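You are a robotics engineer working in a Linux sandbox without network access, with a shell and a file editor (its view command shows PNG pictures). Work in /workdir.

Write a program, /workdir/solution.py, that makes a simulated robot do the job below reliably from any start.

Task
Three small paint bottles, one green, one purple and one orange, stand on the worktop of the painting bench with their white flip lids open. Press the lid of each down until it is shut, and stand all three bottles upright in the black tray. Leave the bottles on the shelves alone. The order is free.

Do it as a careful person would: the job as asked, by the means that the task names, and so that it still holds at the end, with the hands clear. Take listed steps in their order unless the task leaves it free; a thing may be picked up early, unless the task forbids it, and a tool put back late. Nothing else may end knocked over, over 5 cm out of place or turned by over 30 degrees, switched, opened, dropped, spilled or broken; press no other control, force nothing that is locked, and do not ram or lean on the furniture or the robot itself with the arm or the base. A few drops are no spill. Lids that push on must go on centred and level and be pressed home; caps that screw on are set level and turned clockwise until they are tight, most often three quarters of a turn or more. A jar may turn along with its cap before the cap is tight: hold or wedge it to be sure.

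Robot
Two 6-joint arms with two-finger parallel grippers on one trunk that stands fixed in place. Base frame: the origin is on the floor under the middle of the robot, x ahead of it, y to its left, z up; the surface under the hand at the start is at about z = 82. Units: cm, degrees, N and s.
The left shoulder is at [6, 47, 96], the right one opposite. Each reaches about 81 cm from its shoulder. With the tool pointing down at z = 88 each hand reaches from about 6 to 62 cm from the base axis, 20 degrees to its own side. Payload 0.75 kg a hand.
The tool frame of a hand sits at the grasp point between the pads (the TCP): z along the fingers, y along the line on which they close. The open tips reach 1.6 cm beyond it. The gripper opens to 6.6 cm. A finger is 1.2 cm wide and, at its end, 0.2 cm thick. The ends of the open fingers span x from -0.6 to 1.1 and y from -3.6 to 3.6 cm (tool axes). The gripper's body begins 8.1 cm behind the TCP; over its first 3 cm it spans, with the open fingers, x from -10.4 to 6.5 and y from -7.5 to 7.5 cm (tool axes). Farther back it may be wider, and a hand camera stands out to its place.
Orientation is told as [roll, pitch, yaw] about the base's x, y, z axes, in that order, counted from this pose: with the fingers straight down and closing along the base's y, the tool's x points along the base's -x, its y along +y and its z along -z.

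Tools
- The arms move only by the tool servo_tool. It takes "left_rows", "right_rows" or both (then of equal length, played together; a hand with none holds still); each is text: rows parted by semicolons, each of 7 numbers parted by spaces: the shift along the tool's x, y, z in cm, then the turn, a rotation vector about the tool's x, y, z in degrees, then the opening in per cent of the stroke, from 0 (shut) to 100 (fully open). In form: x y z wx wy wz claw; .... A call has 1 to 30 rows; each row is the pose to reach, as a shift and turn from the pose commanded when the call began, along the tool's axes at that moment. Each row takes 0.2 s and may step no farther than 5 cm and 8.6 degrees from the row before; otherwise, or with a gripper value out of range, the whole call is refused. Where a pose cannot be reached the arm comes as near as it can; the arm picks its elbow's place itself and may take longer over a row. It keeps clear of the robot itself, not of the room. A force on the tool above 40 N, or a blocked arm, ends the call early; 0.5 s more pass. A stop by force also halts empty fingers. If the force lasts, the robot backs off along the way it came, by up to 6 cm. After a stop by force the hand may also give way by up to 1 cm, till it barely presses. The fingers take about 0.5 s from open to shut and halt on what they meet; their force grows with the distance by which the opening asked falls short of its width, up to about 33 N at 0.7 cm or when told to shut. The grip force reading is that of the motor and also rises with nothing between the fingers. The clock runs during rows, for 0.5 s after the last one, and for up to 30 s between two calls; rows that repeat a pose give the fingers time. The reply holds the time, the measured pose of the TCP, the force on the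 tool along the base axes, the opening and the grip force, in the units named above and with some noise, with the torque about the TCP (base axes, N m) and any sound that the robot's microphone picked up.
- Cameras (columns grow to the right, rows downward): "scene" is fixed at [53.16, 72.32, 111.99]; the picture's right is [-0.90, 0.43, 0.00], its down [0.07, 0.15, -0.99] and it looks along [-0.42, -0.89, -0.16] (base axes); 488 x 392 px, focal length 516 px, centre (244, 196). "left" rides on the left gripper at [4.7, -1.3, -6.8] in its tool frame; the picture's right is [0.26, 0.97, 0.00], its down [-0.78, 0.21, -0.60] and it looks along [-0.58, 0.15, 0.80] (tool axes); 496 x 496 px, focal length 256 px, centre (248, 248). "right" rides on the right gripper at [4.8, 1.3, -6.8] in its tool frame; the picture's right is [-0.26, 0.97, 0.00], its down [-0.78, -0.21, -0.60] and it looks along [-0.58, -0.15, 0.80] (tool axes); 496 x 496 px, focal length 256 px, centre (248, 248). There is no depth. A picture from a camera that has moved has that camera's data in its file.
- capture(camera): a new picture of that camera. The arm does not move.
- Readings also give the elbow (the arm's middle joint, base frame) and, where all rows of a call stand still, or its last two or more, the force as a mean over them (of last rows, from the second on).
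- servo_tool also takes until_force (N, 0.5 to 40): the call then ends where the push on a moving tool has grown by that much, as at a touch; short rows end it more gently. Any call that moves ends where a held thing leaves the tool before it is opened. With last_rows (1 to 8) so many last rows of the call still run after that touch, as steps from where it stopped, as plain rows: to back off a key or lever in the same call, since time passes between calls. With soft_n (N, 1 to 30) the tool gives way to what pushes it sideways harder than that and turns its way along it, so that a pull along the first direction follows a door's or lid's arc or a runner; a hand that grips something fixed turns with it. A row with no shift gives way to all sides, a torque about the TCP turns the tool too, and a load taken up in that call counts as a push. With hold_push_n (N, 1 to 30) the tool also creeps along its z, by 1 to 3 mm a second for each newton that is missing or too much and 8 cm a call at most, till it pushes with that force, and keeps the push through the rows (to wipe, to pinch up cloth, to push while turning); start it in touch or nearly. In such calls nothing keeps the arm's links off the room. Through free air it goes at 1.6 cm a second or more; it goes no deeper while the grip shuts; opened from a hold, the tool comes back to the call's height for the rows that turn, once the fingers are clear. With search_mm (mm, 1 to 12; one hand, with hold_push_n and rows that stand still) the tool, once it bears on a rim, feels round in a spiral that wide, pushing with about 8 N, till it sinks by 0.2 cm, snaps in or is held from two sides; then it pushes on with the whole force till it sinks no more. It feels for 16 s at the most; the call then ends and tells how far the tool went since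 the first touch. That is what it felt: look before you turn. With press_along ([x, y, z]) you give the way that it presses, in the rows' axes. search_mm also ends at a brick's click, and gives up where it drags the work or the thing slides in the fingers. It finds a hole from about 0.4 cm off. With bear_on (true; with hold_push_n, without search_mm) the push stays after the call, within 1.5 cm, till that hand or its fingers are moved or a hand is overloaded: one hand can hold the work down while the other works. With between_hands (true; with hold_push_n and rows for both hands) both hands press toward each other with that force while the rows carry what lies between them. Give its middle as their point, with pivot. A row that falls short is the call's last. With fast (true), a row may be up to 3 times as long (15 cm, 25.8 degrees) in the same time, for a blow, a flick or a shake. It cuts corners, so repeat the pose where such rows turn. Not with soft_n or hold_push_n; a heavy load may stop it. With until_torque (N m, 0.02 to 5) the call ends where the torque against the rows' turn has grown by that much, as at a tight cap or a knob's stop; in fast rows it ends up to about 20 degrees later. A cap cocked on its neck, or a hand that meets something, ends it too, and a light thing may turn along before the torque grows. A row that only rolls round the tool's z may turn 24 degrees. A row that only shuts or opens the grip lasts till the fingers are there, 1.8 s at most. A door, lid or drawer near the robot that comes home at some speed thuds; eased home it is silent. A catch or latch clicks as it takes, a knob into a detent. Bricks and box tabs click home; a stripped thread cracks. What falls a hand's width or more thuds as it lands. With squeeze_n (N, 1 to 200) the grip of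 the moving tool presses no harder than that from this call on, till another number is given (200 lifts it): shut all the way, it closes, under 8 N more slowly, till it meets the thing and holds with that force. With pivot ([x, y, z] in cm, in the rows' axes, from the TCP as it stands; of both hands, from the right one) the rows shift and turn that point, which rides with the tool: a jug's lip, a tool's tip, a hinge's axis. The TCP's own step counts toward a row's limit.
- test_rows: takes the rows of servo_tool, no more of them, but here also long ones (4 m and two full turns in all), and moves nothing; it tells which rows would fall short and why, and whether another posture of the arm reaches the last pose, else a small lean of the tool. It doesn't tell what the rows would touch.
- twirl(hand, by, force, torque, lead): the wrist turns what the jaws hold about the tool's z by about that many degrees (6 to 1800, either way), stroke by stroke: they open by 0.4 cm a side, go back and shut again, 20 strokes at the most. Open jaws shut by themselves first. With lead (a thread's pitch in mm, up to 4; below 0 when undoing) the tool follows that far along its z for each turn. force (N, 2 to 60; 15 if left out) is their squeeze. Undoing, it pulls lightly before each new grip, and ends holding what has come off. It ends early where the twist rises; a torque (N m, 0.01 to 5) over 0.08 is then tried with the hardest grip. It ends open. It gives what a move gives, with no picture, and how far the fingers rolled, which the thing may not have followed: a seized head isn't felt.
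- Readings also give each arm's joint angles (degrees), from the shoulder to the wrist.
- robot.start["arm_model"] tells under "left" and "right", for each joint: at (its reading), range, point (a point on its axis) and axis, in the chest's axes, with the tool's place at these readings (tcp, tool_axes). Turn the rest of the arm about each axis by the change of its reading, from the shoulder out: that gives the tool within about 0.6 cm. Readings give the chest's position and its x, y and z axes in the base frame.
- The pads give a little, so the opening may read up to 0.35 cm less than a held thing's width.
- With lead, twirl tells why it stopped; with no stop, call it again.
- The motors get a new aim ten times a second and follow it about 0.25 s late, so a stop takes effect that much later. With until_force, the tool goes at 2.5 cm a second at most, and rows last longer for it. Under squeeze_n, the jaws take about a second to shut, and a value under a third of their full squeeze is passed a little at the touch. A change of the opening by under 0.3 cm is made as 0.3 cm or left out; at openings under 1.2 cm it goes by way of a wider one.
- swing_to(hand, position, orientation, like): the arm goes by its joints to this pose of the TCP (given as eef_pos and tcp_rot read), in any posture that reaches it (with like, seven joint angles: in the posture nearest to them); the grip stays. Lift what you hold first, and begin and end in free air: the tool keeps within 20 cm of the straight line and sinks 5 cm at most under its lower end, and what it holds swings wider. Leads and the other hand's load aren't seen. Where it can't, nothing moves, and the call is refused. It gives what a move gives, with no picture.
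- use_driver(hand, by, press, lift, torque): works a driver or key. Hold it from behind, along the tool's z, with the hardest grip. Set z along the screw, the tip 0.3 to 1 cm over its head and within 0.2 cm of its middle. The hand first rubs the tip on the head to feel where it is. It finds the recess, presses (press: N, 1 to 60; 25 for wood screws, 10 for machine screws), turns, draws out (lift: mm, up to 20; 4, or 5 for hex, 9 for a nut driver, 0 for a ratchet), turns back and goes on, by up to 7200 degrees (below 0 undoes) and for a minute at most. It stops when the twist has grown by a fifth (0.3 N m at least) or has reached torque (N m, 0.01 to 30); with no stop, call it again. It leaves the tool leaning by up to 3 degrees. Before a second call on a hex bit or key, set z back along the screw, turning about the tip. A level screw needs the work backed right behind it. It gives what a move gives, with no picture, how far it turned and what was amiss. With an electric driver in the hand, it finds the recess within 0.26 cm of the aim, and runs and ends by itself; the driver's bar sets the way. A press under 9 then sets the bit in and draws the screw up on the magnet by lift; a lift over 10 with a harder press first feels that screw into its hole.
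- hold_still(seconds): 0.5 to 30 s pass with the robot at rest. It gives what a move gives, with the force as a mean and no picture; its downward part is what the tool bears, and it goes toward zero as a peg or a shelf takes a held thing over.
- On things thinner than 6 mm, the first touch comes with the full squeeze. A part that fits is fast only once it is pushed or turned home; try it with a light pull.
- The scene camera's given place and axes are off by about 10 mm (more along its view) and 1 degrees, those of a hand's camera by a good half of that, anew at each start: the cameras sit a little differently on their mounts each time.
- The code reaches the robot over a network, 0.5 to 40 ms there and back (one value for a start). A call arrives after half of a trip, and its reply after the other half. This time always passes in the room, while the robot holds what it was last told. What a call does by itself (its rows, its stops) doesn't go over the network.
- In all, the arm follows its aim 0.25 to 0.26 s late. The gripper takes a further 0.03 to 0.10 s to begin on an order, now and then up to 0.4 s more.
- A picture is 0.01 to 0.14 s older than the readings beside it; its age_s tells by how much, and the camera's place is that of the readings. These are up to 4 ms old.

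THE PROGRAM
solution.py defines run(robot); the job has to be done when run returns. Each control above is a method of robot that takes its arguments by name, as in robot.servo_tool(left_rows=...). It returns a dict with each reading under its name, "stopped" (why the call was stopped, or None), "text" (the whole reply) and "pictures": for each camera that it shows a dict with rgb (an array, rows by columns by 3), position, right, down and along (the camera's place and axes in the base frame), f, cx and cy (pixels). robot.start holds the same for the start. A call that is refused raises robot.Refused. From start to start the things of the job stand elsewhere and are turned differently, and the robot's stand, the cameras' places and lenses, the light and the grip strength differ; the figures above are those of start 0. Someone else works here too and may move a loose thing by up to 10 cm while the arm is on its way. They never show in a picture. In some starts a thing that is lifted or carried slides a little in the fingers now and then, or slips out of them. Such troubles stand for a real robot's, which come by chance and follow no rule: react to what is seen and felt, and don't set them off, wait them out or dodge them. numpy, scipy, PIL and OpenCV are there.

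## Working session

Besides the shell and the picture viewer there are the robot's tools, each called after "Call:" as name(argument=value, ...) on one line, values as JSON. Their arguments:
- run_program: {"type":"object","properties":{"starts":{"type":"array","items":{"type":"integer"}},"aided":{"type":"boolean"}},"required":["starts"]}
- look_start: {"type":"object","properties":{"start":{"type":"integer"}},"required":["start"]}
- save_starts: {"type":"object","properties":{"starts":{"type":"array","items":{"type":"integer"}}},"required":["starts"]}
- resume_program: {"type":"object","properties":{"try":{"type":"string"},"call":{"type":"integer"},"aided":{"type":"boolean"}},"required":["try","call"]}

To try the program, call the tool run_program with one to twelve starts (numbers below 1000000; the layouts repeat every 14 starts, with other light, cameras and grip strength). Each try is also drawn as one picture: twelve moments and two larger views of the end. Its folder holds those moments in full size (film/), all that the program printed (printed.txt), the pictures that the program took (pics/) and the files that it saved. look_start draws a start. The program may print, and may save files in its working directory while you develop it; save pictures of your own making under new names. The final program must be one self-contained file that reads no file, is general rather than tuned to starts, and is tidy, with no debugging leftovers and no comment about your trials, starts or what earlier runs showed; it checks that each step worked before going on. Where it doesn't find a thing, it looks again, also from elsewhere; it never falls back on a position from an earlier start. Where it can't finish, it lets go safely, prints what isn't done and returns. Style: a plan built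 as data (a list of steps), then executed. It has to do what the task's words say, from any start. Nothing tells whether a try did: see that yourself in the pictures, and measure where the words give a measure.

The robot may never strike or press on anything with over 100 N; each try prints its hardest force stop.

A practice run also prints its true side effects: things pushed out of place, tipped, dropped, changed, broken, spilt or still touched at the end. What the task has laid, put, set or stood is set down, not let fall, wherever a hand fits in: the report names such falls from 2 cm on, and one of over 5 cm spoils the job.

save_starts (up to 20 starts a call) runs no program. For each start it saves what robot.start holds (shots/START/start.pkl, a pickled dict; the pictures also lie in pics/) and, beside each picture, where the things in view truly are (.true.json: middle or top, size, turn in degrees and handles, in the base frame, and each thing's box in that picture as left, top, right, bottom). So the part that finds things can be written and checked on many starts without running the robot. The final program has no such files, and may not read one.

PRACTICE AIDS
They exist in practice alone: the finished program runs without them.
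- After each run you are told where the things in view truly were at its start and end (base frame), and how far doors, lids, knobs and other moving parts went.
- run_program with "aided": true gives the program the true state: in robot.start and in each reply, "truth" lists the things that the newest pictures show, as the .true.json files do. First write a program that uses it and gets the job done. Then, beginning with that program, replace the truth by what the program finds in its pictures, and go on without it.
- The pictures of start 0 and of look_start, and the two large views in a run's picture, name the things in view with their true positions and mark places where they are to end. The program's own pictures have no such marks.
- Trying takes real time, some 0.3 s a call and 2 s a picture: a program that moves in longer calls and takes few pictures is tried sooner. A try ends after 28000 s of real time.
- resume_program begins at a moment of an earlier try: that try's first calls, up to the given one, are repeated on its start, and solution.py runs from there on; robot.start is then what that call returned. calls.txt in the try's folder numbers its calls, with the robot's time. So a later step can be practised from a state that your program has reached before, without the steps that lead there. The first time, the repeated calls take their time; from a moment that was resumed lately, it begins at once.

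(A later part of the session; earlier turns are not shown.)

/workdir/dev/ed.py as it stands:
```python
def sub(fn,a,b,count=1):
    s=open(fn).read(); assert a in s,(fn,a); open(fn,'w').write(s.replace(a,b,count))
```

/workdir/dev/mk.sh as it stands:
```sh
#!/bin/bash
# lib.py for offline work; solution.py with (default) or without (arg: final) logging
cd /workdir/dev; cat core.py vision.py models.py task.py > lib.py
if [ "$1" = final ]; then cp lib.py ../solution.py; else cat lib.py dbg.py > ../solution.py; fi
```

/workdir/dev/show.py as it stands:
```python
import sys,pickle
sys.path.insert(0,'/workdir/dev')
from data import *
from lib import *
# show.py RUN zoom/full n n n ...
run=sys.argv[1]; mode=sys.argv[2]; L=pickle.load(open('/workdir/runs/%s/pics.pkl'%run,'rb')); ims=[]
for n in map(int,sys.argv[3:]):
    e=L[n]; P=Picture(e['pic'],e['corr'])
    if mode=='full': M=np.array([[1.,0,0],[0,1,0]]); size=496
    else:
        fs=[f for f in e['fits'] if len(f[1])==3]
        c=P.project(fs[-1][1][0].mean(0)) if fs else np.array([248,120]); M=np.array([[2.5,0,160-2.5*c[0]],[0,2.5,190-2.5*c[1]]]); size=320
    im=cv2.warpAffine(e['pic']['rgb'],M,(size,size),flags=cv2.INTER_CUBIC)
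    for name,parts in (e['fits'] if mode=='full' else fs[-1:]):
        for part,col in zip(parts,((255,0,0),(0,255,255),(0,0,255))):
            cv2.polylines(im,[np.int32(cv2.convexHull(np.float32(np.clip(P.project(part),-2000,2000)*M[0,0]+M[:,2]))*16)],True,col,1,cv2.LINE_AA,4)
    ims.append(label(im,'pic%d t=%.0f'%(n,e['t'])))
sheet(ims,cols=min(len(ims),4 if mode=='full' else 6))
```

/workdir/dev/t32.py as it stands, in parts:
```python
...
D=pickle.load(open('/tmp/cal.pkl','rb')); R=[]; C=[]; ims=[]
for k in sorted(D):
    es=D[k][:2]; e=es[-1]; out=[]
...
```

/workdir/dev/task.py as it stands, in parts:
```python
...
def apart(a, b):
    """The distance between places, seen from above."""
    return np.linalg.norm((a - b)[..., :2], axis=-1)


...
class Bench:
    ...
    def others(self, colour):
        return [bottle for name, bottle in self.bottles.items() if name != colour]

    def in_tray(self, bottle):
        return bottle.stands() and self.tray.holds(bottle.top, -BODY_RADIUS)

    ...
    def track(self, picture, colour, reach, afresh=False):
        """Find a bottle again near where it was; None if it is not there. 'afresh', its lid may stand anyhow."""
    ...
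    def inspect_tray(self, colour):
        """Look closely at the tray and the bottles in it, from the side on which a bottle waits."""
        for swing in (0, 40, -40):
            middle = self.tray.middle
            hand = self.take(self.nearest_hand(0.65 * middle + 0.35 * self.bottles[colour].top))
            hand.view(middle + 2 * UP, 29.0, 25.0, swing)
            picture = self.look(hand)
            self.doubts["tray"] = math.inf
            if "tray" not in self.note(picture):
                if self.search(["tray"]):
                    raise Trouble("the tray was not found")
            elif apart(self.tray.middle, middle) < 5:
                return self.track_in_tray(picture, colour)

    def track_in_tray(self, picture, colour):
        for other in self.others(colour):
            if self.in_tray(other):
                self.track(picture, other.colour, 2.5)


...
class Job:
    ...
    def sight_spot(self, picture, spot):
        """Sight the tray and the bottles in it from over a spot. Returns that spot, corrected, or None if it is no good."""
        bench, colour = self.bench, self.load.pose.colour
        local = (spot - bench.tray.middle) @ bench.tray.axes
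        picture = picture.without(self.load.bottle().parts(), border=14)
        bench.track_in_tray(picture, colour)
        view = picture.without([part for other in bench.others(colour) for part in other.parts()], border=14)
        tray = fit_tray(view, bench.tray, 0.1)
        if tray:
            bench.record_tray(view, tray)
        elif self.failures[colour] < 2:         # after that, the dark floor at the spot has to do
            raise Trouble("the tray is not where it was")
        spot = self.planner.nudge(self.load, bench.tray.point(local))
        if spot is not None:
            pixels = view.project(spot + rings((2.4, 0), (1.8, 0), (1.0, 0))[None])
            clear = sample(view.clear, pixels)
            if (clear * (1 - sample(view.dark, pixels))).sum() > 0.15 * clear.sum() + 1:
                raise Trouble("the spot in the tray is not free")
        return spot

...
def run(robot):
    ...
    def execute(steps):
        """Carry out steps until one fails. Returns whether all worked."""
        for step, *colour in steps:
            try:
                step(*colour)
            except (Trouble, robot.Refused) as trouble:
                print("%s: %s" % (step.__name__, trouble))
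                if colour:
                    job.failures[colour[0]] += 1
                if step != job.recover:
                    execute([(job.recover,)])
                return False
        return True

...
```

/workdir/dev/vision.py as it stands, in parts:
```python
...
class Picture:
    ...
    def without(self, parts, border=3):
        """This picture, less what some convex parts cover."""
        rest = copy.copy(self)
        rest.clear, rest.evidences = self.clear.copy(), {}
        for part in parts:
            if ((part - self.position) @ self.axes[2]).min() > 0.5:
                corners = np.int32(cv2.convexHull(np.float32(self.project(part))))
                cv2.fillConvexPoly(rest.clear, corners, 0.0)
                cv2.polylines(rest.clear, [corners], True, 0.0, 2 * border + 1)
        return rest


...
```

View /workdir/view/a.png

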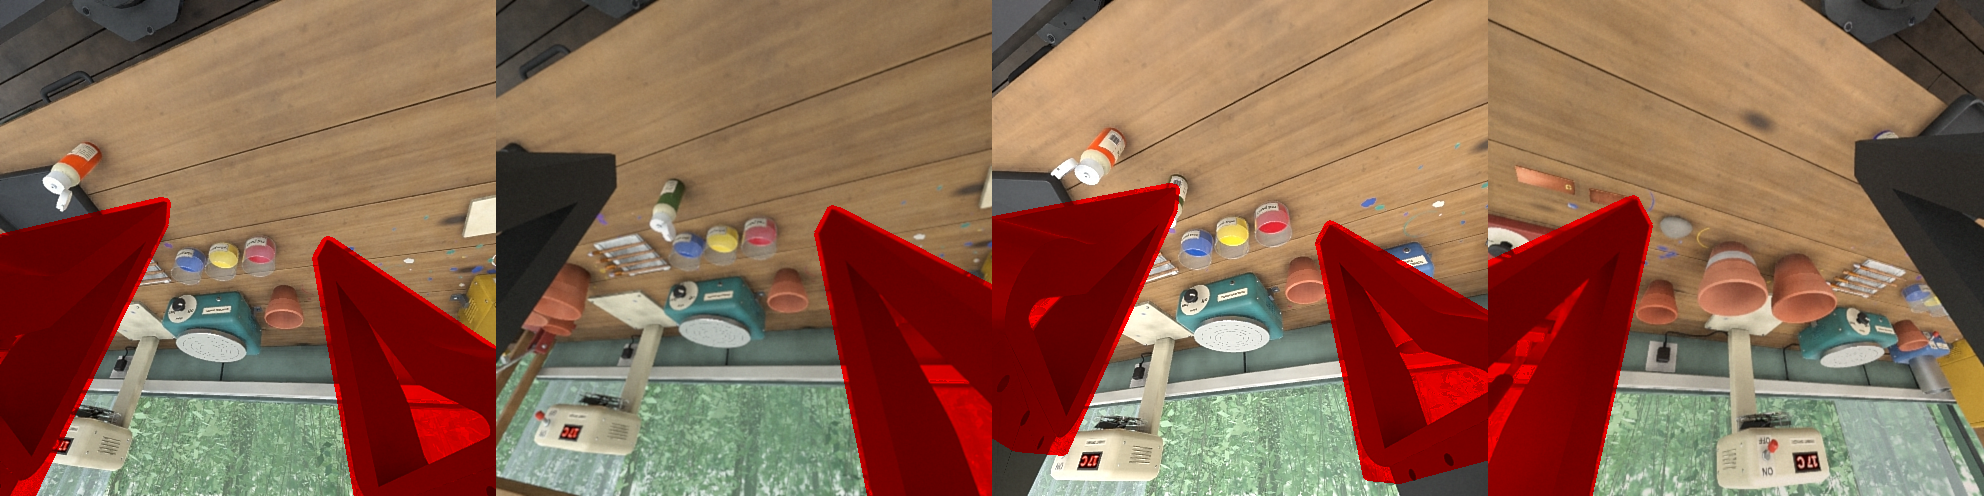

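```bash
cd /workdir/dev; python - <<'E'
from ed import sub
sub('vision.py',"@ self.axes[2]).min() > 0.5:","@ self.axes[2]).max() > 0.5:")
E
./mk.sh; sed -i 's/^for k in sorted(D):/for k in [(139,"right"),(119,"left"),(114,"left"),(13,"left")]:/; s/(11,.left.)\]/(13,"left")]/' t32.py; python t32.py >/dev/null; cd ../runs/018_start134; grep -n -B14 -A12 '!! put_in_tray' log.txt | grep -v find_ | cut -c1-200
```

```text
233- 313.2       . l [36.37 28.07 88.  ] [0.1, -9.9, -31.9] w 5.14 f [-10.7, 4.8, 1.7]  lid -0.0 btl [36.2, 28.4, 86.5] tilt 0 h 142.0 
234- 315.2       . l [36.4  28.05 88.  ] [-0.1, -9.9, -31.8] w 3.12 f [-5.9, 2.8, 3.4]  lid -0.0 btl [36.3, 28.4, 86.6] tilt 0 h 142.0 
235- 317.0       . l [36.39 28.12 92.2 ] [-0.1, -9.6, -31.5] w 3.12 f [1.8, -0.4, -11.9]  lid -0.0 btl [36.3, 28.5, 90.8] tilt 0 h 143.0 
236- 317.0    load pic53 slip [0.02 0.01 0.51] match 0.99 <orange [36.4 28.1 95.4] h147 lid0 tilt1>
237- 322.2       . l [34.68 17.4  92.17] [0.1, -9.8, -48.0] w 3.12 f [-10.5, 11.2, -2.9]  lid -0.0 btl [34.7, 17.9, 90.7] tilt 0 h 127.0 
238- 322.2    load pic54 slip [-0.02  0.03  1.06] match 0.99 <orange [34.7 17.3 95.3] h130 lid0 tilt1>
239- 327.1       . l [32.69  6.72 92.4 ] [0.0, -10.3, -64.5] w 3.12 f [-9.2, 15.0, -3.5]  lid -0.0 btl [32.8, 7.3, 90.9] tilt 0 h 110.0 
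240- 327.1    load pic55 slip [ 0.04  0.01 -0.  ] match 0.98 <orange [32.7  6.7 95.6] h115 lid0 tilt1>
241- 332.1       . l [28.28 -2.59 92.26] [0.0, -10.2, -80.9] w 3.12 f [-8.8, 20.7, -2.9]  lid -0.0 btl [28.5, -2.0, 90.8] tilt 0 h 94.0 
242- 332.1    load pic56 slip [-0.02  0.02 -0.17] match 0.98 <orange [28.3 -2.6 95.4] h99 lid0 tilt0>
243- 332.1    track  pic56 green 2.5 -> <green [36.7 -1.9 91.4] h3 lid0 tilt0> 0.0s
244- 332.1    track  pic56 purple 2.5 -> None 0.0s
245- 332.1 !! sight_spot the tray is not where it was
246- 332.1 !! carry the tray is not where it was
247: 332.1 !! put_in_tray the tray is not where it was
248- 332.1 >> recover 
249- 332.1 >> put_back 
250- 337.1       . l [32.74  7.12 92.22] [0.1, -10.2, -69.7] w 3.04 f [11.7, -17.9, -1.9]  lid -0.0 btl [32.9, 7.7, 90.7] tilt 1 h 97.0 
251- 340.7       . l [34.41 17.56 92.13] [0.0, -10.4, -58.5] w 3.04 f [11.9, -12.8, -1.2]  lid -0.0 btl [34.4, 18.1, 90.6] tilt 1 h 108.0 
252- 344.2       . l [36.18 27.93 92.09] [-0.2, -10.2, -47.1] w 3.04 f [12.6, -9.1, -2.5]  lid -0.0 btl [36.1, 28.5, 90.6] tilt 1 h 120.0 
253- 344.2    load pic57 slip [-0.11  0.02  0.67] match 0.99 <orange [36.1 27.8 95.2] h126 lid0 tilt1>
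254- 344.2 >> set_down  [36.4 28.  82. ]
255- 347.4       . l [36.34 28.07 89.05] [-1.7, -10.4, -46.8] w 3.04 f [0.3, -0.7, 7.5]  lid -0.0 btl [36.2, 28.5, 87.5] tilt 1 h 120.0 
256- 349.4       . l [36.54 27.93 88.08] [-1.5, -11.2, -46.5] w 3.04 f [0.6, 0.8, 19.8]  lid -0.0 btl [36.3, 28.3, 86.5] tilt 0 h 120.0 
257- 350.3       . l [36.54 27.91 88.12] [-1.5, -11.2, -46.5] w 3.04 f [-2.5, 1.0, -3.4]  lid -0.0 btl [36.3, 28.3, 86.6] tilt 0 h 120.0 
258- 351.9       . l [36.54 27.92 88.13] [-1.5, -11.2, -46.5] w 5.24 f [-1.3, 1.2, -2.8]  lid -0.0 btl [36.3, 28.3, 86.5] tilt 0 h 120.0 
259- 354.0       . l [35.71 29.18 95.95] [-1.5, -11.0, -46.3] w 5.24 f [1.0, -1.3, -9.7]  lid -0.0 btl [36.3, 28.3, 86.5] tilt 0 h 120.0 
```

View /workdir/view/a.png

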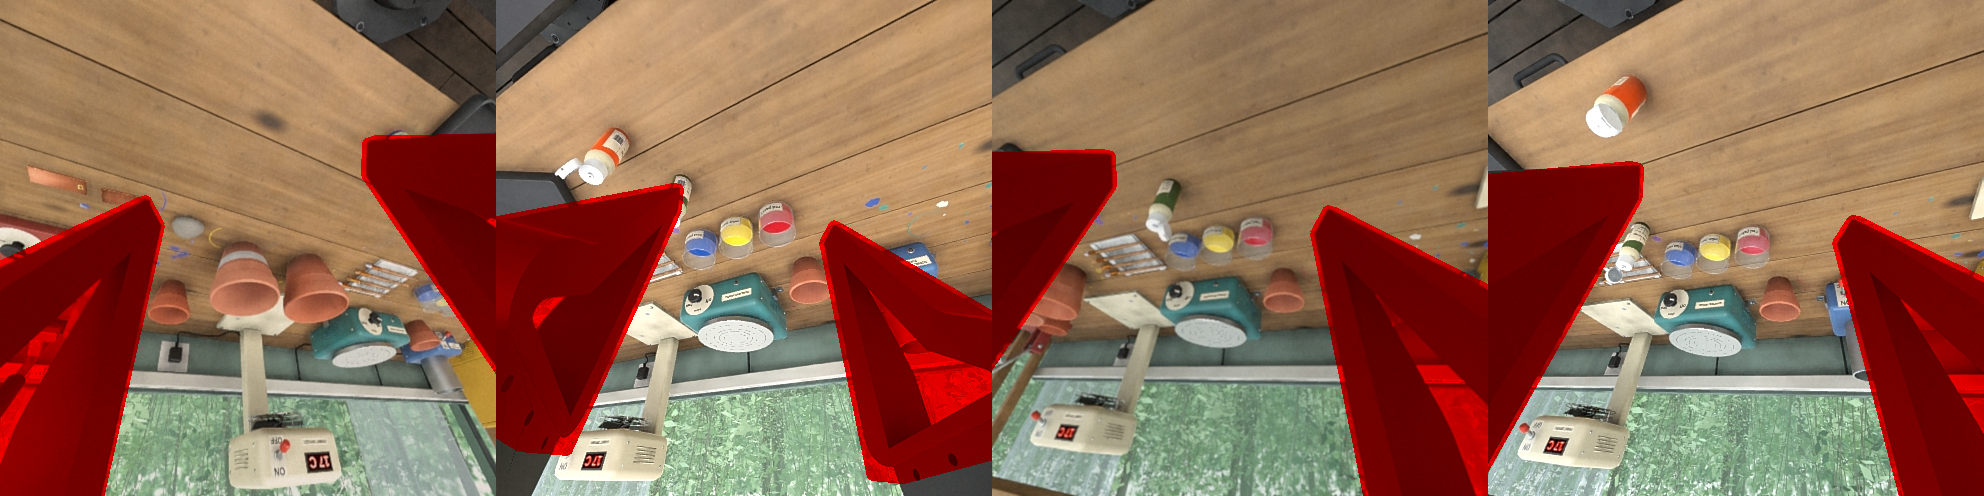

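```bash
cd /workdir/dev; cat t25.py | head -50; python show.py 018_start134 full 56 $(grep sight_spot ../runs/018_start134/log.txt | grep -o 'pic[0-9]*' | sed 's/pic//' | tr '\n' ' ')
```

```text
from t23 import *
errs=[]; miss=0; new=0; n0=0
for d in sorted(sum([glob.glob('/workdir/runs/%s*'%a) for a in sys.argv[1:]],[])):
    L=pickle.load(open(d+'/pics.pkl','rb'))
    T=[t for e in L for t in e.get('truth') or [] if 'size' in t and abs(t['size'][0]-22)<.1][-1]
    for n,e in enumerate(L):
        old=[f for f in e['fits'] if f[0]=='find_tray']
        if e['p'][2]<97 or e['width']<6 or n<4 or (not old and n%3): continue
        f=find_tray(pic(e)); n0+=bool(old)
        if old and not f: miss+=1; print('miss',d[-12:],n)
        if f and not old: new+=1
        if f: errs.append((apart(f.middle,np.array(T['centre'])),apart((old[0][1][0].mean(0) if old else f.middle),np.array(T['centre']))))
print(n0,miss,new,np.percentile(errs,[50,90,100],axis=0))
```

View /workdir/view/a.png

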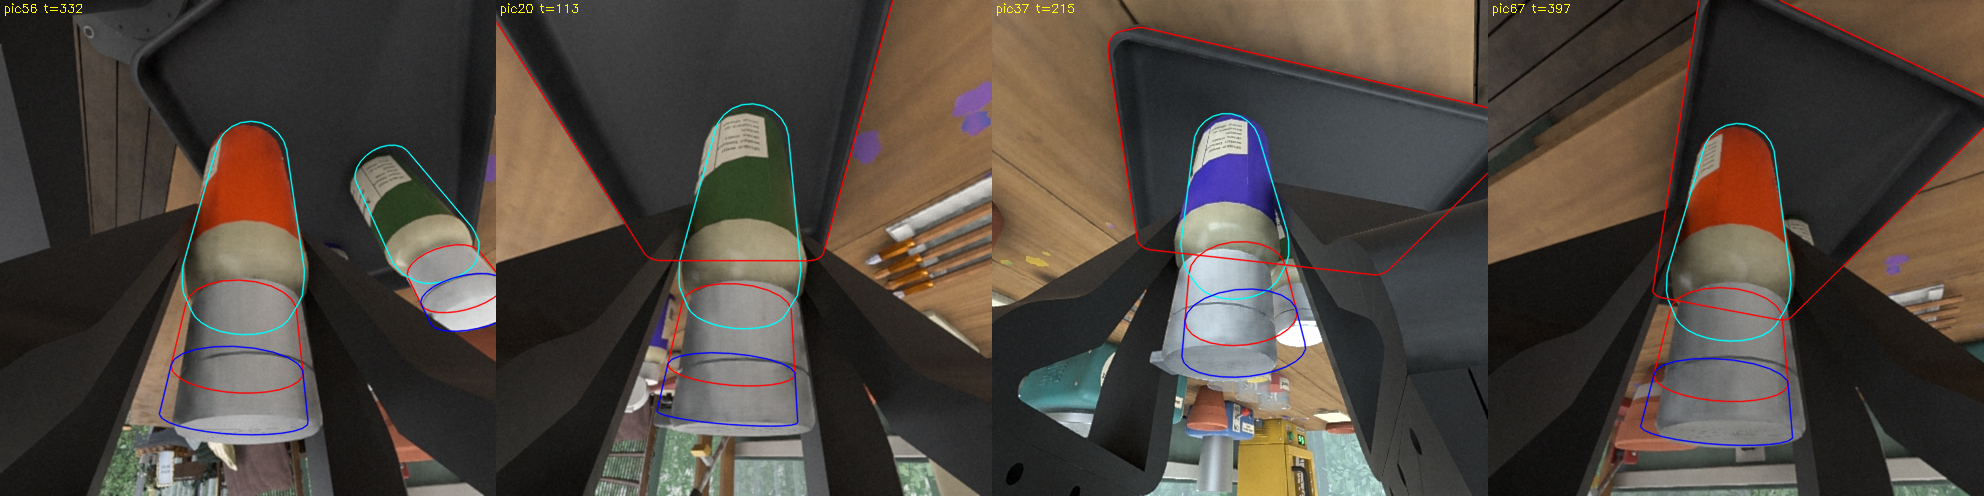

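```bash
cd /workdir/dev; python - <<'E'
from ed import sub
sub('task.py','''    def track_in_tray(self, picture, colour):
        for other in self.others(colour):
            if self.in_tray(other):
                self.track(picture, other.colour, 2.5)
''','''    def track_in_tray(self, picture, colour):
        """Sight the other bottles in the tray. Returns whether one of them is seen just where it was."""
        pairs = [(old, self.track(picture, old.colour, 2.5)) for old in self.others(colour) if self.in_tray(old)]
        return any(new and apart(new.top, old.top) < 1.2 for old, new in pairs)
''')
sub('task.py','''                return self.track_in_tray(picture, colour)
''','''                self.track_in_tray(picture, colour)
                return
''')
sub('task.py','''        bench.track_in_tray(picture, colour)
        view''','''        unmoved = bench.track_in_tray(picture, colour)
        view''')
sub('task.py','''        elif self.failures[colour] < 2:         # after that, the dark floor at the spot has to do
''','''        elif not unmoved and self.failures[colour] < 2:         # after that, the dark floor at the spot has to do
''')
sub('task.py','''            except (Trouble, robot.Refused) as trouble:
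''','''            except Exception as trouble:        # whatever went wrong, the hands are made safe and the plan is made anew
''')
E
./mk.sh; awk 'length>120{print FILENAME":"FNR": "length}' core.py vision.py models.py task.py
```

```text
core.py:212: 124
vision.py:66: 124
vision.py:67: 124
vision.py:156: 122
models.py:101: 128
models.py:172: 121
models.py:210: 127
models.py:219: 123
models.py:224: 123
models.py:239: 128
task.py:48: 124
task.py:51: 122
task.py:252: 121
task.py:346: 122
task.py:353: 121
task.py:406: 124
task.py:414: 122
task.py:433: 125
task.py:444: 128
task.py:468: 122
task.py:495: 123
task.py:499: 130
task.py:588: 123
task.py:681: 124
task.py:732: 124
task.py:773: 126
task.py:836: 122
```

Call:
run_program(starts=[139,140,141,142,143,144,146,149], aided=true)

```text
start 139: the program ran to its end; ended at 435 s after 244 calls; force stops 0; side effects: none; picture: runs/019_start139/film.png
truly, at the start (base frame, cm): flip lid middle [49.9, 13.8, 92.4], turned to 100.0 degrees (shut 0.0, open 150.0); settled paint bottle middle [49.4, 15.6, 86.5], turned -164.0 degrees; block tray top [30.6, -5.8, 82.4], turned 87.0 degrees; flip lid middle [33.6, -19.8, 92.4], turned to 100.0 degrees (shut 0.0, open 150.0); settled paint bottle middle [31.8, -20.4, 86.5], turned -73.0 degrees; flip lid middle [29.5, 30.8, 92.4], turned to 100.0 degrees (shut 0.0, open 150.0); settled paint bottle middle [29.8, 28.9, 86.5], turned 9.0 degrees; soil block tray middle [30.6, -5.8, 83.2], turned 87.0 degrees; blue paint jar middle [57.0, 20.0, 84.6], turned -90.0 degrees; yellow paint jar middle [57.0, 27.5, 84.6], turned -90.0 degrees; wide paint brush middle [53.8, 3.7, 83.1], turned 0.0 degrees; red paint jar middle [57.0, 35.0, 84.6], turned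 -90.0 degrees; wide paint brush middle [56.5, 3.5, 83.1], turned 0.0 degrees; medium clay pot middle [59.5, -16.0, 87.3], turned 148.0 degrees; ceramic brush rest middle [58.0, 4.5, 82.3], turned -90.0 degrees; wide paint brush middle [59.2, 3.3, 83.1], turned 0.0 degrees
truly, at the end (base frame, cm): flip lid middle [28.4, -3.6, 92.0], turned to -0.0 degrees (shut 0.0, open 150.0); settled paint bottle middle [28.4, -3.6, 86.9], turned 171.0 degrees; block tray top [30.6, -5.8, 82.4], turned 87.0 degrees; flip lid middle [33.3, -10.2, 92.0], turned to -0.0 degrees (shut 0.0, open 150.0); settled paint bottle middle [33.4, -10.2, 86.9], turned -98.0 degrees; flip lid middle [34.3, 0.4, 92.0], turned to -0.0 degrees (shut 0.0, open 150.0); settled paint bottle middle [34.4, 0.4, 86.9], turned -59.0 degrees; river pebble middle [57.0, -41.9, 83.1], turned 104.0 degrees; copper plant tag middle [55.5, -52.0, 82.1], turned -84.0 degrees; yellow paint jar middle [57.0, 27.5, 84.6], turned -90.0 degrees; copper plant tag middle [55.5, -61.0, 82.1], turned -88.0 degrees; banded clay pot middle [61.0, -30.0, 87.3], turned -91.0 degrees; tags and pebbles drawer middle [43.4, -45.3, 69.7], slid to 0.0 (shut 0.0, open 33.0); blue paint jar middle [57.0, 20.0, 84.6], turned -90.0 degrees
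truly, parts that move: flip lid turns from 0 (shut) to 150 (open) degrees: 100 at the start, 100 to 100 on the way, 100 at the end; flip lid turns from 0 (shut) to 150 (open) degrees: 100 at the start, 100 to 100.1 on the way, 100.1 at the end; flip lid turns from 0 (shut) to 150 (open) degrees: 100 at the start, 100 to 100 on the way, 100 at the end; markers drawer slides from 0 (shut) to 330 (open) mm: 0 at the start, 0 to 0 on the way, 0 at the end; tags and pebbles drawer slides from 0 (shut) to 330 (open) mm: 0 at the start, 0 to 0 on the way, 0 at the end; flip lid turns from 0 (shut) to 150 (open) degrees: 71.6 at the start, 71.6 to 71.6 on the way, 71.6 at the end; flip lid turns from 0 (shut) to 150 (open) degrees: 71.6 at the start, -0 to 71.6 on the way, -0 at the end; flip lid turns from 0 (shut) to 150 (open) degrees: 38.9 at the start, 38.9 to 38.9 on the way, 38.9 at the end
shut_lid: the green bottle is not where it was

start 140: the program ran to its end; ended at 372 s after 210 calls; force stops 0; side effects: none; picture: runs/019_start140/film.png
truly, at the start (base frame, cm): flip lid middle [39.6, 12.5, 92.4], turned to 100.0 degrees (shut 0.0, open 150.0); settled paint bottle middle [38.3, 13.9, 86.5], turned -138.0 degrees; block tray top [37.9, -8.9, 82.4], turned -90.0 degrees; flip lid middle [36.9, -31.5, 92.4], turned to 100.0 degrees (shut 0.0, open 150.0); settled paint bottle middle [36.9, -33.4, 86.5], turned 1.0 degrees; flip lid middle [34.3, 27.5, 92.4], turned to 100.0 degrees (shut 0.0, open 150.0); settled paint bottle middle [32.4, 27.7, 86.5], turned -96.0 degrees; soil block tray middle [37.9, -8.9, 83.2], turned -90.0 degrees; medium clay pot middle [59.5, -16.0, 87.3], turned 148.0 degrees; wide paint brush middle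 [53.8, 3.7, 83.1], turned 0.0 degrees; blue paint jar middle [57.0, 20.0, 84.6], turned -90.0 degrees; wide paint brush middle [56.5, 3.5, 83.1], turned 0.0 degrees; yellow paint jar middle [57.0, 27.5, 84.6], turned -90.0 degrees; wide paint brush middle [59.2, 3.3, 83.1], turned 0.0 degrees; ceramic brush rest middle [58.0, 4.5, 82.3], turned -90.0 degrees; markers drawer middle [43.4, 10.0, 69.7], slid to 0.0 (shut 0.0, open 33.0)
truly, at the end (base frame, cm): flip lid middle [41.0, -7.0, 92.0], turned to -0.0 degrees (shut 0.0, open 150.0); settled paint bottle middle [41.0, -7.0, 86.9], turned -177.0 degrees; block tray top [37.9, -8.9, 82.4], turned -90.0 degrees; flip lid middle [38.2, -15.7, 92.0], turned to -0.0 degrees (shut 0.0, open 150.0); settled paint bottle middle [38.2, -15.6, 86.9], turned 24.0 degrees; flip lid middle [35.5, -2.7, 92.0], turned to -0.0 degrees (shut 0.0, open 150.0); settled paint bottle middle [35.5, -2.7, 86.9], turned -105.0 degrees; river pebble middle [57.0, -41.9, 83.1], turned 104.0 degrees; copper plant tag middle [55.5, -52.0, 82.1], turned -84.0 degrees; copper plant tag middle [55.5, -61.0, 82.1], turned -88.0 degrees; banded clay pot middle [61.0, -30.0, 87.3], turned -91.0 degrees; tags and pebbles drawer middle [43.4, -45.3, 69.7], slid to 0.0 (shut 0.0, open 33.0)
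truly, parts that move: flip lid turns from 0 (shut) to 150 (open) degrees: 100 at the start, 100 to 100 on the way, 100 at the end; flip lid turns from 0 (shut) to 150 (open) degrees: 100 at the start, 100 to 100 on the way, 100 at the end; flip lid turns from 0 (shut) to 150 (open) degrees: 100 at the start, -0 to 100 on the way, -0 at the end; markers drawer slides from 0 (shut) to 330 (open) mm: 0 at the start, 0 to 0 on the way, 0 at the end; tags and pebbles drawer slides from 0 (shut) to 330 (open) mm: 0 at the start, 0 to 0 on the way, 0 at the end; flip lid turns from 0 (shut) to 150 (open) degrees: 100 at the start, 100 to 100 on the way, 100 at the end; flip lid turns from 0 (shut) to 150 (open) degrees: 71.6 at the start, 71.6 to 71.6 on the way, 71.6 at the end; flip lid turns from 0 (shut) to 150 (open) degrees: 72 at the start, 72 to 72 on the way, 72 at the end

start 141: the program ran to its end; ended at 375 s after 213 calls; force stops 0; side effects: none; picture: runs/019_start141/film.png
truly, at the start (base frame, cm): flip lid middle [50.7, 32.6, 92.4], turned to 100.0 degrees (shut 0.0, open 150.0); settled paint bottle middle [49.9, 34.4, 86.5], turned -156.0 degrees; block tray top [35.3, 0.4, 82.4], turned 93.0 degrees; flip lid middle [36.1, -13.9, 92.4], turned to 100.0 degrees (shut 0.0, open 150.0); settled paint bottle middle [34.6, -15.1, 86.5], turned -51.0 degrees; flip lid middle [36.8, 32.9, 92.4], turned to 100.0 degrees (shut 0.0, open 150.0); settled paint bottle middle [37.9, 34.5, 86.5], turned 144.0 degrees; soil block tray middle [35.3, 0.4, 83.2], turned 93.0 degrees; wide paint brush middle [53.8, 8.7, 83.1], turned 0.0 degrees; wide paint brush middle [56.5, 8.5, 83.1], turned 0.0 degrees; medium clay pot middle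 [59.5, -11.0, 87.3], turned 147.0 degrees; ceramic brush rest middle [58.0, 9.5, 82.3], turned -90.0 degrees; wide paint brush middle [59.2, 8.3, 83.1], turned 0.0 degrees; wide paint brush middle [61.9, 8.1, 83.1], turned 0.0 degrees; red paint jar middle [57.0, 40.0, 84.6], turned -90.0 degrees; yellow paint jar middle [57.0, 32.5, 84.6], turned -90.0 degrees
truly, at the end (base frame, cm): flip lid middle [38.0, 7.1, 92.0], turned to -0.0 degrees (shut 0.0, open 150.0); settled paint bottle middle [37.9, 7.0, 86.9], turned 169.0 degrees; block tray top [35.3, 0.4, 82.4], turned 93.0 degrees; flip lid middle [38.4, -5.6, 92.0], turned to -0.0 degrees (shut 0.0, open 150.0); settled paint bottle middle [38.4, -5.6, 86.9], turned -46.0 degrees; flip lid middle [32.6, 0.1, 92.0], turned to -0.0 degrees (shut 0.0, open 150.0); settled paint bottle middle [32.6, 0.1, 86.9], turned 106.0 degrees; red paint jar middle [57.0, 40.0, 84.6], turned -90.0 degrees; copper plant tag middle [55.5, -47.0, 82.1], turned -84.0 degrees; river pebble middle [57.0, -36.9, 83.1], turned 104.0 degrees; copper plant tag middle [55.5, -56.0, 82.1], turned -88.0 degrees; yellow paint jar middle [57.0, 32.5, 84.6], turned -90.0 degrees; blue paint jar middle [57.0, 25.0, 84.6], turned -90.0 degrees; tags and pebbles drawer middle [43.4, -40.3, 69.7], slid to 0.0 (shut 0.0, open 33.0); banded clay pot middle [61.0, -25.0, 87.3], turned -91.0 degrees; painted pebble middle [57.0, -68.1, 83.1], turned 131.0 degrees
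truly, parts that move: flip lid turns from 0 (shut) to 150 (open) degrees: 100 at the start, 100 to 100 on the way, 100 at the end; flip lid turns from 0 (shut) to 150 (open) degrees: 100 at the start, 100 to 100 on the way, 100 at the end; flip lid turns from 0 (shut) to 150 (open) degrees: 100 at the start, 100 to 100 on the way, 100 at the end; tags and pebbles drawer slides from 0 (shut) to 330 (open) mm: 0 at the start, 0 to 0 on the way, 0 at the end; dryer switch turns from 0 (shut) to 44 (open) degrees: -0 at the start, -0 to -0 on the way, -0 at the end; flip lid turns from 0 (shut) to 150 (open) degrees: 100.2 at the start, 100.2 to 100.2 on the way, 100.2 at the end; flip lid turns from 0 (shut) to 150 (open) degrees: 71.9 at the start, 71.9 to 71.9 on the way, 71.9 at the end; flip lid turns from 0 (shut) to 150 (open) degrees: 71.9 at the start, -0 to 71.9 on the way, -0 at the end

start 142: the program ran to its end; ended at 378 s after 214 calls; force stops 0; side effects: none; picture: runs/019_start142/film.png
truly, at the start (base frame, cm): flip lid middle [44.5, 26.8, 92.4], turned to 100.0 degrees (shut 0.0, open 150.0); settled paint bottle middle [44.3, 24.9, 86.5], turned -7.0 degrees; block tray top [37.7, -4.1, 82.4], turned 96.0 degrees; flip lid middle [45.1, -39.8, 92.4], turned to 100.0 degrees (shut 0.0, open 150.0); settled paint bottle middle [43.8, -41.2, 86.5], turned -41.0 degrees; flip lid middle [35.9, 14.6, 92.4], turned to 100.0 degrees (shut 0.0, open 150.0); settled paint bottle middle [35.7, 12.7, 86.5], turned -6.0 degrees; soil block tray middle [37.7, -4.1, 83.2], turned 96.0 degrees; wooden name board middle [57.5, 74.0, 82.4], turned -87.0 degrees; brushes drawer middle [43.4, 65.3, 69.7], slid to 0.0 (shut 0.0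, open 33.0); medium clay pot middle [59.5, -16.0, 87.3], turned 148.0 degrees; small clay saucer middle [59.5, 89.0, 83.1], turned 173.0 degrees; paint shaker door middle [72.0, 81.4, 98.5], turned to 0.0 degrees (shut 0.0, open 105.0); banded clay pot middle [61.0, -30.0, 87.3], turned -91.0 degrees; wide paint brush middle [53.8, 3.7, 83.1], turned 0.0 degrees; wide paint brush middle [56.5, 3.5, 83.1], turned 0.0 degrees
truly, at the end (base frame, cm): flip lid middle [34.7, 2.8, 92.0], turned to -0.0 degrees (shut 0.0, open 150.0); settled paint bottle middle [34.7, 2.8, 86.9], turned -36.0 degrees; block tray top [37.7, -4.1, 82.4], turned 96.0 degrees; flip lid middle [38.9, -10.8, 92.0], turned to -0.0 degrees (shut 0.0, open 150.0); settled paint bottle middle [38.9, -10.8, 86.9], turned -3.0 degrees; flip lid middle [40.5, -2.1, 92.0], turned to -0.0 degrees (shut 0.0, open 150.0); settled paint bottle middle [40.5, -2.1, 86.9], turned -15.0 degrees; river pebble middle [57.0, -41.9, 83.1], turned 104.0 degrees; copper plant tag middle [55.5, -52.0, 82.1], turned -84.0 degrees; red paint jar middle [57.0, 35.0, 84.6], turned -90.0 degrees; copper plant tag middle [55.5, -61.0, 82.1], turned -88.0 degrees; banded clay pot middle [61.0, -30.0, 87.3], turned -91.0 degrees; yellow paint jar middle [57.0, 27.5, 84.6], turned -90.0 degrees; tags and pebbles drawer middle [43.4, -45.3, 69.7], slid to 0.0 (shut 0.0, open 33.0); blue paint jar middle [57.0, 20.0, 84.6], turned -90.0 degrees
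truly, parts that move: flip lid turns from 0 (shut) to 150 (open) degrees: 100 at the start, 100 to 100 on the way, 100 at the end; flip lid turns from 0 (shut) to 150 (open) degrees: 100 at the start, 100 to 100 on the way, 100 at the end; flip lid turns from 0 (shut) to 150 (open) degrees: 100 at the start, 100 to 100 on the way, 100 at the end; brushes drawer slides from 0 (shut) to 330 (open) mm: 0 at the start, 0 to 0 on the way, 0 at the end; paint shaker door turns from 0 (shut) to 105 (open) degrees: 0 at the start, 0 to 0 on the way, 0 at the end; tags and pebbles drawer slides from 0 (shut) to 330 (open) mm: 0 at the start, 0 to 0 on the way, 0 at the end; markers drawer slides from 0 (shut) to 330 (open) mm: 0 at the start, 0 to 0 on the way, 0 at the end; flip lid turns from 0 (shut) to 150 (open) degrees: 100.6 at the start, 100.6 to 100.6 on the way, 100.6 at the end

start 143: the program ran to its end; ended at 399 s after 233 calls; force stops 0; side effects: none; picture: runs/019_start143/film.png
truly, at the start (base frame, cm): flip lid middle [43.1, 7.0, 92.4], turned to 100.0 degrees (shut 0.0, open 150.0); settled paint bottle middle [44.2, 8.6, 86.5], turned 145.0 degrees; block tray top [37.7, -12.5, 82.4], turned 67.0 degrees; flip lid middle [50.9, -33.1, 92.4], turned to 100.0 degrees (shut 0.0, open 150.0); settled paint bottle middle [49.2, -34.0, 86.5], turned -61.0 degrees; flip lid middle [36.0, 26.1, 92.4], turned to 100.0 degrees (shut 0.0, open 150.0); settled paint bottle middle [35.0, 27.7, 86.5], turned -148.0 degrees; soil block tray middle [37.7, -12.5, 83.2], turned 67.0 degrees; medium clay pot middle [59.5, -16.0, 87.3], turned 147.0 degrees; wide paint brush middle [53.8, 3.7, 83.1], turned 0.0 degrees; banded clay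 pot middle [61.0, -30.0, 87.3], turned -91.0 degrees; wide paint brush middle [56.5, 3.5, 83.1], turned 0.0 degrees; wide paint brush middle [59.2, 3.3, 83.1], turned 0.0 degrees; ceramic brush rest middle [58.0, 4.5, 82.3], turned -90.0 degrees; blue paint jar middle [57.0, 20.0, 84.6], turned -90.0 degrees; wide paint brush middle [61.9, 3.1, 83.1], turned 0.0 degrees
truly, at the end (base frame, cm): flip lid middle [39.8, -13.1, 92.0], turned to -0.0 degrees (shut 0.0, open 150.0); settled paint bottle middle [39.8, -13.2, 86.9], turned 111.0 degrees; block tray top [37.7, -12.5, 82.4], turned 67.0 degrees; flip lid middle [32.2, -17.1, 92.0], turned to -0.0 degrees (shut 0.0, open 150.0); settled paint bottle middle [32.2, -17.1, 86.9], turned -68.0 degrees; flip lid middle [37.9, -4.8, 92.0], turned to -0.0 degrees (shut 0.0, open 150.0); settled paint bottle middle [38.0, -4.9, 86.9], turned -142.0 degrees; river pebble middle [57.0, -41.9, 83.1], turned 104.0 degrees; copper plant tag middle [55.5, -52.0, 82.1], turned -84.0 degrees; copper plant tag middle [55.5, -61.0, 82.1], turned -88.0 degrees; yellow paint jar middle [57.0, 27.5, 84.6], turned -90.0 degrees; banded clay pot middle [61.0, -30.0, 87.3], turned -91.0 degrees; tags and pebbles drawer middle [43.4, -45.3, 69.7], slid to 0.0 (shut 0.0, open 33.0); soil block tray middle [37.7, -12.5, 83.2], turned 67.0 degrees; blue paint jar middle [57.0, 20.0, 84.6], turned -90.0 degrees
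truly, parts that move: flip lid turns from 0 (shut) to 150 (open) degrees: 100 at the start, 100 to 100 on the way, 100 at the end; flip lid turns from 0 (shut) to 150 (open) degrees: 100 at the start, 71.7 to 100 on the way, 71.7 at the end; flip lid turns from 0 (shut) to 150 (open) degrees: 100 at the start, 100 to 100 on the way, 100 at the end; tags and pebbles drawer slides from 0 (shut) to 330 (open) mm: 0 at the start, 0 to 0 on the way, 0 at the end; dryer switch turns from 0 (shut) to 44 (open) degrees: -0 at the start, -0 to -0 on the way, -0 at the end; banding wheel speed dial turns from 0 (shut) to 140 (open) degrees: 0 at the start, 0 to 0 on the way, 0 at the end; markers drawer slides from 0 (shut) to 330 (open) mm: 0 at the start, 0 to 0 on the way, 0 at the end; flip lid turns from 0 (shut) to 150 (open) degrees: 100.1 at the start, 100.1 to 100.1 on the way, 100.1 at the end

start 144: the program ran to its end; ended at 405 s after 228 calls; force stops 0; side effects: none; picture: runs/019_start144/film.png
truly, at the start (base frame, cm): flip lid middle [42.8, 7.9, 92.4], turned to 100.0 degrees (shut 0.0, open 150.0); settled paint bottle middle [43.3, 6.0, 86.5], turned 16.0 degrees; block tray top [35.8, -14.9, 82.4], turned -117.0 degrees; flip lid middle [50.1, -41.9, 92.4], turned to 100.0 degrees (shut 0.0, open 150.0); settled paint bottle middle [49.9, -40.0, 86.5], turned -173.0 degrees; flip lid middle [37.4, 15.4, 92.4], turned to 100.0 degrees (shut 0.0, open 150.0); settled paint bottle middle [36.9, 13.5, 86.5], turned -14.0 degrees; soil block tray middle [35.8, -14.9, 83.2], turned -117.0 degrees; medium clay pot middle [59.5, -21.0, 87.3], turned 148.0 degrees; wide paint brush middle [53.8, -1.3, 83.1], turned 0.0 degrees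; wide paint brush middle [56.5, -1.5, 83.1], turned 0.0 degrees; blue paint jar middle [57.0, 15.0, 84.6], turned -90.0 degrees; wide paint brush middle [59.2, -1.7, 83.1], turned 0.0 degrees; ceramic brush rest middle [58.0, -0.5, 82.3], turned -90.0 degrees; banded clay pot middle [61.0, -35.0, 87.3], turned -91.0 degrees; yellow paint jar middle [57.0, 22.5, 84.6], turned -90.0 degrees
truly, at the end (base frame, cm): flip lid middle [38.0, -15.3, 92.0], turned to -0.0 degrees (shut 0.0, open 150.0); settled paint bottle middle [38.1, -15.3, 86.9], turned -9.0 degrees; block tray top [35.8, -14.9, 82.4], turned -117.0 degrees; flip lid middle [29.9, -19.1, 92.0], turned to -0.0 degrees (shut 0.0, open 150.0); settled paint bottle middle [29.9, -19.1, 86.9], turned -149.0 degrees; flip lid middle [36.1, -7.9, 92.0], turned to -0.0 degrees (shut 0.0, open 150.0); settled paint bottle middle [36.1, -7.9, 86.9], turned -28.0 degrees; river pebble middle [57.0, -46.9, 83.1], turned 104.0 degrees; copper plant tag middle [55.5, -57.0, 82.1], turned -84.0 degrees; banded clay pot middle [61.0, -35.0, 87.3], turned -91.0 degrees; soil block tray middle [35.8, -14.9, 83.2], turned -117.0 degrees; tags and pebbles drawer middle [43.4, -50.3, 69.7], slid to 0.0 (shut 0.0, open 33.0); copper plant tag middle [55.5, -66.0, 82.1], turned -88.0 degrees; medium clay pot middle [59.5, -21.0, 87.3], turned 148.0 degrees
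truly, parts that move: flip lid turns from 0 (shut) to 150 (open) degrees: 100 at the start, 100 to 100 on the way, 100 at the end; flip lid turns from 0 (shut) to 150 (open) degrees: 100 at the start, 100 to 100 on the way, 100 at the end; flip lid turns from 0 (shut) to 150 (open) degrees: 100 at the start, 42.4 to 100 on the way, 42.4 at the end; tags and pebbles drawer slides from 0 (shut) to 330 (open) mm: 0 at the start, 0 to 0 on the way, 0 at the end; brushes drawer slides from 0 (shut) to 330 (open) mm: 0 at the start, 0 to 0 on the way, 0 at the end; dryer switch turns from 0 (shut) to 44 (open) degrees: -0 at the start, -0 to -0 on the way, -0 at the end; banding wheel speed dial turns from 0 (shut) to 140 (open) degrees: 0 at the start, 0 to 0 on the way, 0 at the end; markers drawer slides from 0 (shut) to 330 (open) mm: 0 at the start, 0 to 0 on the way, 0 at the end

start 146: the program ran to its end; ended at 500 s after 251 calls; force stops 0; side effects: none; picture: runs/019_start146/film.png
truly, at the start (base frame, cm): flip lid middle [36.4, 24.4, 92.4], turned to 100.0 degrees (shut 0.0, open 150.0); settled paint bottle middle [36.4, 26.3, 86.5], turned 179.0 degrees; block tray top [37.5, -12.1, 82.4], turned 85.0 degrees; flip lid middle [45.4, -40.2, 92.4], turned to 100.0 degrees (shut 0.0, open 150.0); settled paint bottle middle [47.3, -39.8, 86.5], turned 100.0 degrees; flip lid middle [31.1, 5.3, 92.4], turned to 100.0 degrees (shut 0.0, open 150.0); settled paint bottle middle [29.4, 4.5, 86.5], turned -64.0 degrees; soil block tray middle [37.5, -12.1, 83.2], turned 85.0 degrees; wide paint brush middle [53.8, 3.7, 83.1], turned 0.0 degrees; blue paint jar middle [57.0, 20.0, 84.6], turned -90.0 degrees; wide paint brush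 middle [56.5, 3.5, 83.1], turned 0.0 degrees; ceramic brush rest middle [58.0, 4.5, 82.3], turned -90.0 degrees; wide paint brush middle [59.2, 3.3, 83.1], turned 0.0 degrees; yellow paint jar middle [57.0, 27.5, 84.6], turned -90.0 degrees; medium clay pot middle [59.5, -16.0, 87.3], turned 147.0 degrees; wide paint brush middle [61.9, 3.1, 83.1], turned 0.0 degrees
truly, at the end (base frame, cm): flip lid middle [36.4, 25.0, 92.5], turned to 72.4 degrees (shut 0.0, open 150.0); settled paint bottle middle [36.4, 26.3, 86.5], turned 179.0 degrees; block tray top [37.5, -12.1, 82.4], turned 85.0 degrees; flip lid middle [33.9, -18.1, 92.0], turned to -0.0 degrees (shut 0.0, open 150.0); settled paint bottle middle [33.9, -18.1, 86.9], turned -150.0 degrees; flip lid middle [40.2, -12.4, 92.0], turned to -0.0 degrees (shut 0.0, open 150.0); settled paint bottle middle [40.3, -12.4, 86.9], turned -86.0 degrees; river pebble middle [57.0, -41.9, 83.1], turned 104.0 degrees; copper plant tag middle [55.5, -52.0, 82.1], turned -84.0 degrees; red paint jar middle [57.0, 35.0, 84.6], turned -90.0 degrees; copper plant tag middle [55.5, -61.0, 82.1], turned -88.0 degrees; banded clay pot middle [61.0, -30.0, 87.3], turned -91.0 degrees; yellow paint jar middle [57.0, 27.5, 84.6], turned -90.0 degrees; tags and pebbles drawer middle [43.4, -45.3, 69.7], slid to 0.0 (shut 0.0, open 33.0); soil block tray middle [37.5, -12.1, 83.2], turned 85.0 degrees; blue paint jar middle [57.0, 20.0, 84.6], turned -90.0 degrees
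truly, parts that move: flip lid turns from 0 (shut) to 150 (open) degrees: 100 at the start, 72.4 to 100 on the way, 72.4 at the end; flip lid turns from 0 (shut) to 150 (open) degrees: 100 at the start, 100 to 100 on the way, 100 at the end; flip lid turns from 0 (shut) to 150 (open) degrees: 100 at the start, 100 to 100 on the way, 100 at the end; tags and pebbles drawer slides from 0 (shut) to 330 (open) mm: 0 at the start, 0 to 0 on the way, 0 at the end; markers drawer slides from 0 (shut) to 330 (open) mm: 0 at the start, 0 to 0 on the way, 0 at the end; flip lid turns from 0 (shut) to 150 (open) degrees: 100 at the start, 100 to 100 on the way, 100 at the end; flip lid turns from 0 (shut) to 150 (open) degrees: 71.4 at the start, 71.4 to 71.4 on the way, 71.4 at the end; flip lid turns from 0 (shut) to 150 (open) degrees: 70.9 at the start, 70.9 to 70.9 on the way, 70.9 at the end
shut_lid: the green bottle is not where it was
shut_lid: the green bottle is not where it was
shut_lid: the green bottle is not where it was
shut_lid: the green bottle is not where it was
shut_lid: the green bottle is not where it was
shut_lid: the green bottle is not where it was
shut_lid: the green bottle is not where it was
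shut_lid: the green bottle is not where it was
shut_lid: the green bottle is not where it was
shut_lid: the green bottle is not where it was
Not done: the green bottle's lid is not shut.
Not done: the green bottle does not stand in the tray.

start 149: the program ran to its end; ended at 449 s after 264 calls; force stops 0; side effects: none; picture: runs/019_start149/film.png
truly, at the start (base frame, cm): flip lid middle [35.6, 24.2, 92.4], turned to 100.0 degrees (shut 0.0, open 150.0); settled paint bottle middle [33.7, 23.9, 86.5], turned -82.0 degrees; block tray top [35.9, -6.1, 82.4], turned -118.0 degrees; flip lid middle [32.7, -35.2, 92.4], turned to 100.0 degrees (shut 0.0, open 150.0); settled paint bottle middle [34.5, -36.0, 86.5], turned 66.0 degrees; flip lid middle [41.6, 21.0, 92.4], turned to 100.0 degrees (shut 0.0, open 150.0); settled paint bottle middle [43.2, 22.1, 86.5], turned 125.0 degrees; soil block tray middle [35.9, -6.1, 83.2], turned -118.0 degrees; wide paint brush middle [53.8, 3.7, 83.1], turned 0.0 degrees; blue paint jar middle [57.0, 20.0, 84.6], turned -90.0 degrees; wide paint brush middle [56.5, 3.5, 83.1], turned 0.0 degrees; medium clay pot middle [59.5, -16.0, 87.3], turned 148.0 degrees; ceramic brush rest middle [58.0, 4.5, 82.3], turned -90.0 degrees; yellow paint jar middle [57.0, 27.5, 84.6], turned -90.0 degrees; wide paint brush middle [59.2, 3.3, 83.1], turned 0.0 degrees; markers drawer middle [43.4, 10.0, 69.7], slid to 0.0 (shut 0.0, open 33.0)
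truly, at the end (base frame, cm): flip lid middle [32.3, -7.2, 92.0], turned to -0.0 degrees (shut 0.0, open 150.0); settled paint bottle middle [32.3, -7.2, 86.9], turned -105.0 degrees; block tray top [35.9, -6.1, 82.4], turned -118.0 degrees; flip lid middle [35.6, -13.6, 92.0], turned to -0.0 degrees (shut 0.0, open 150.0); settled paint bottle middle [35.6, -13.6, 86.9], turned 137.0 degrees; flip lid middle [36.3, 0.8, 92.0], turned to -0.0 degrees (shut 0.0, open 150.0); settled paint bottle middle [36.2, 0.7, 86.9], turned 116.0 degrees; river pebble middle [57.0, -41.9, 83.1], turned 104.0 degrees; copper plant tag middle [55.5, -52.0, 82.1], turned -84.0 degrees; red paint jar middle [57.0, 35.0, 84.6], turned -90.0 degrees; copper plant tag middle [55.5, -61.0, 82.1], turned -88.0 degrees; banded clay pot middle [61.0, -30.0, 87.3], turned -91.0 degrees; yellow paint jar middle [57.0, 27.5, 84.6], turned -90.0 degrees; tags and pebbles drawer middle [43.4, -45.3, 69.7], slid to 0.0 (shut 0.0, open 33.0); blue paint jar middle [57.0, 20.0, 84.6], turned -90.0 degrees
truly, parts that move: flip lid turns from 0 (shut) to 150 (open) degrees: 100 at the start, 100 to 100 on the way, 100 at the end; flip lid turns from 0 (shut) to 150 (open) degrees: 100 at the start, -0 to 100 on the way, -0 at the end; flip lid turns from 0 (shut) to 150 (open) degrees: 100 at the start, 100 to 100 on the way, 100 at the end; markers drawer slides from 0 (shut) to 330 (open) mm: 0 at the start, 0 to 0 on the way, 0 at the end; tags and pebbles drawer slides from 0 (shut) to 330 (open) mm: 0 at the start, 0 to 0 on the way, 0 at the end; banding wheel speed dial turns from 0 (shut) to 140 (open) degrees: 0 at the start, 0 to 0 on the way, 0 at the end; flip lid turns from 0 (shut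) to 150 (open) degrees: 100.2 at the start, 100.2 to 100.2 on the way, 100.2 at the end; flip lid turns from 0 (shut) to 150 (open) degrees: 72.5 at the start, 72.4 to 72.5 on the way, 72.4 at the end
put_in_tray: the orange bottle has slid in the fingers
put_in_tray: the orange bottle has slid in the fingers
```

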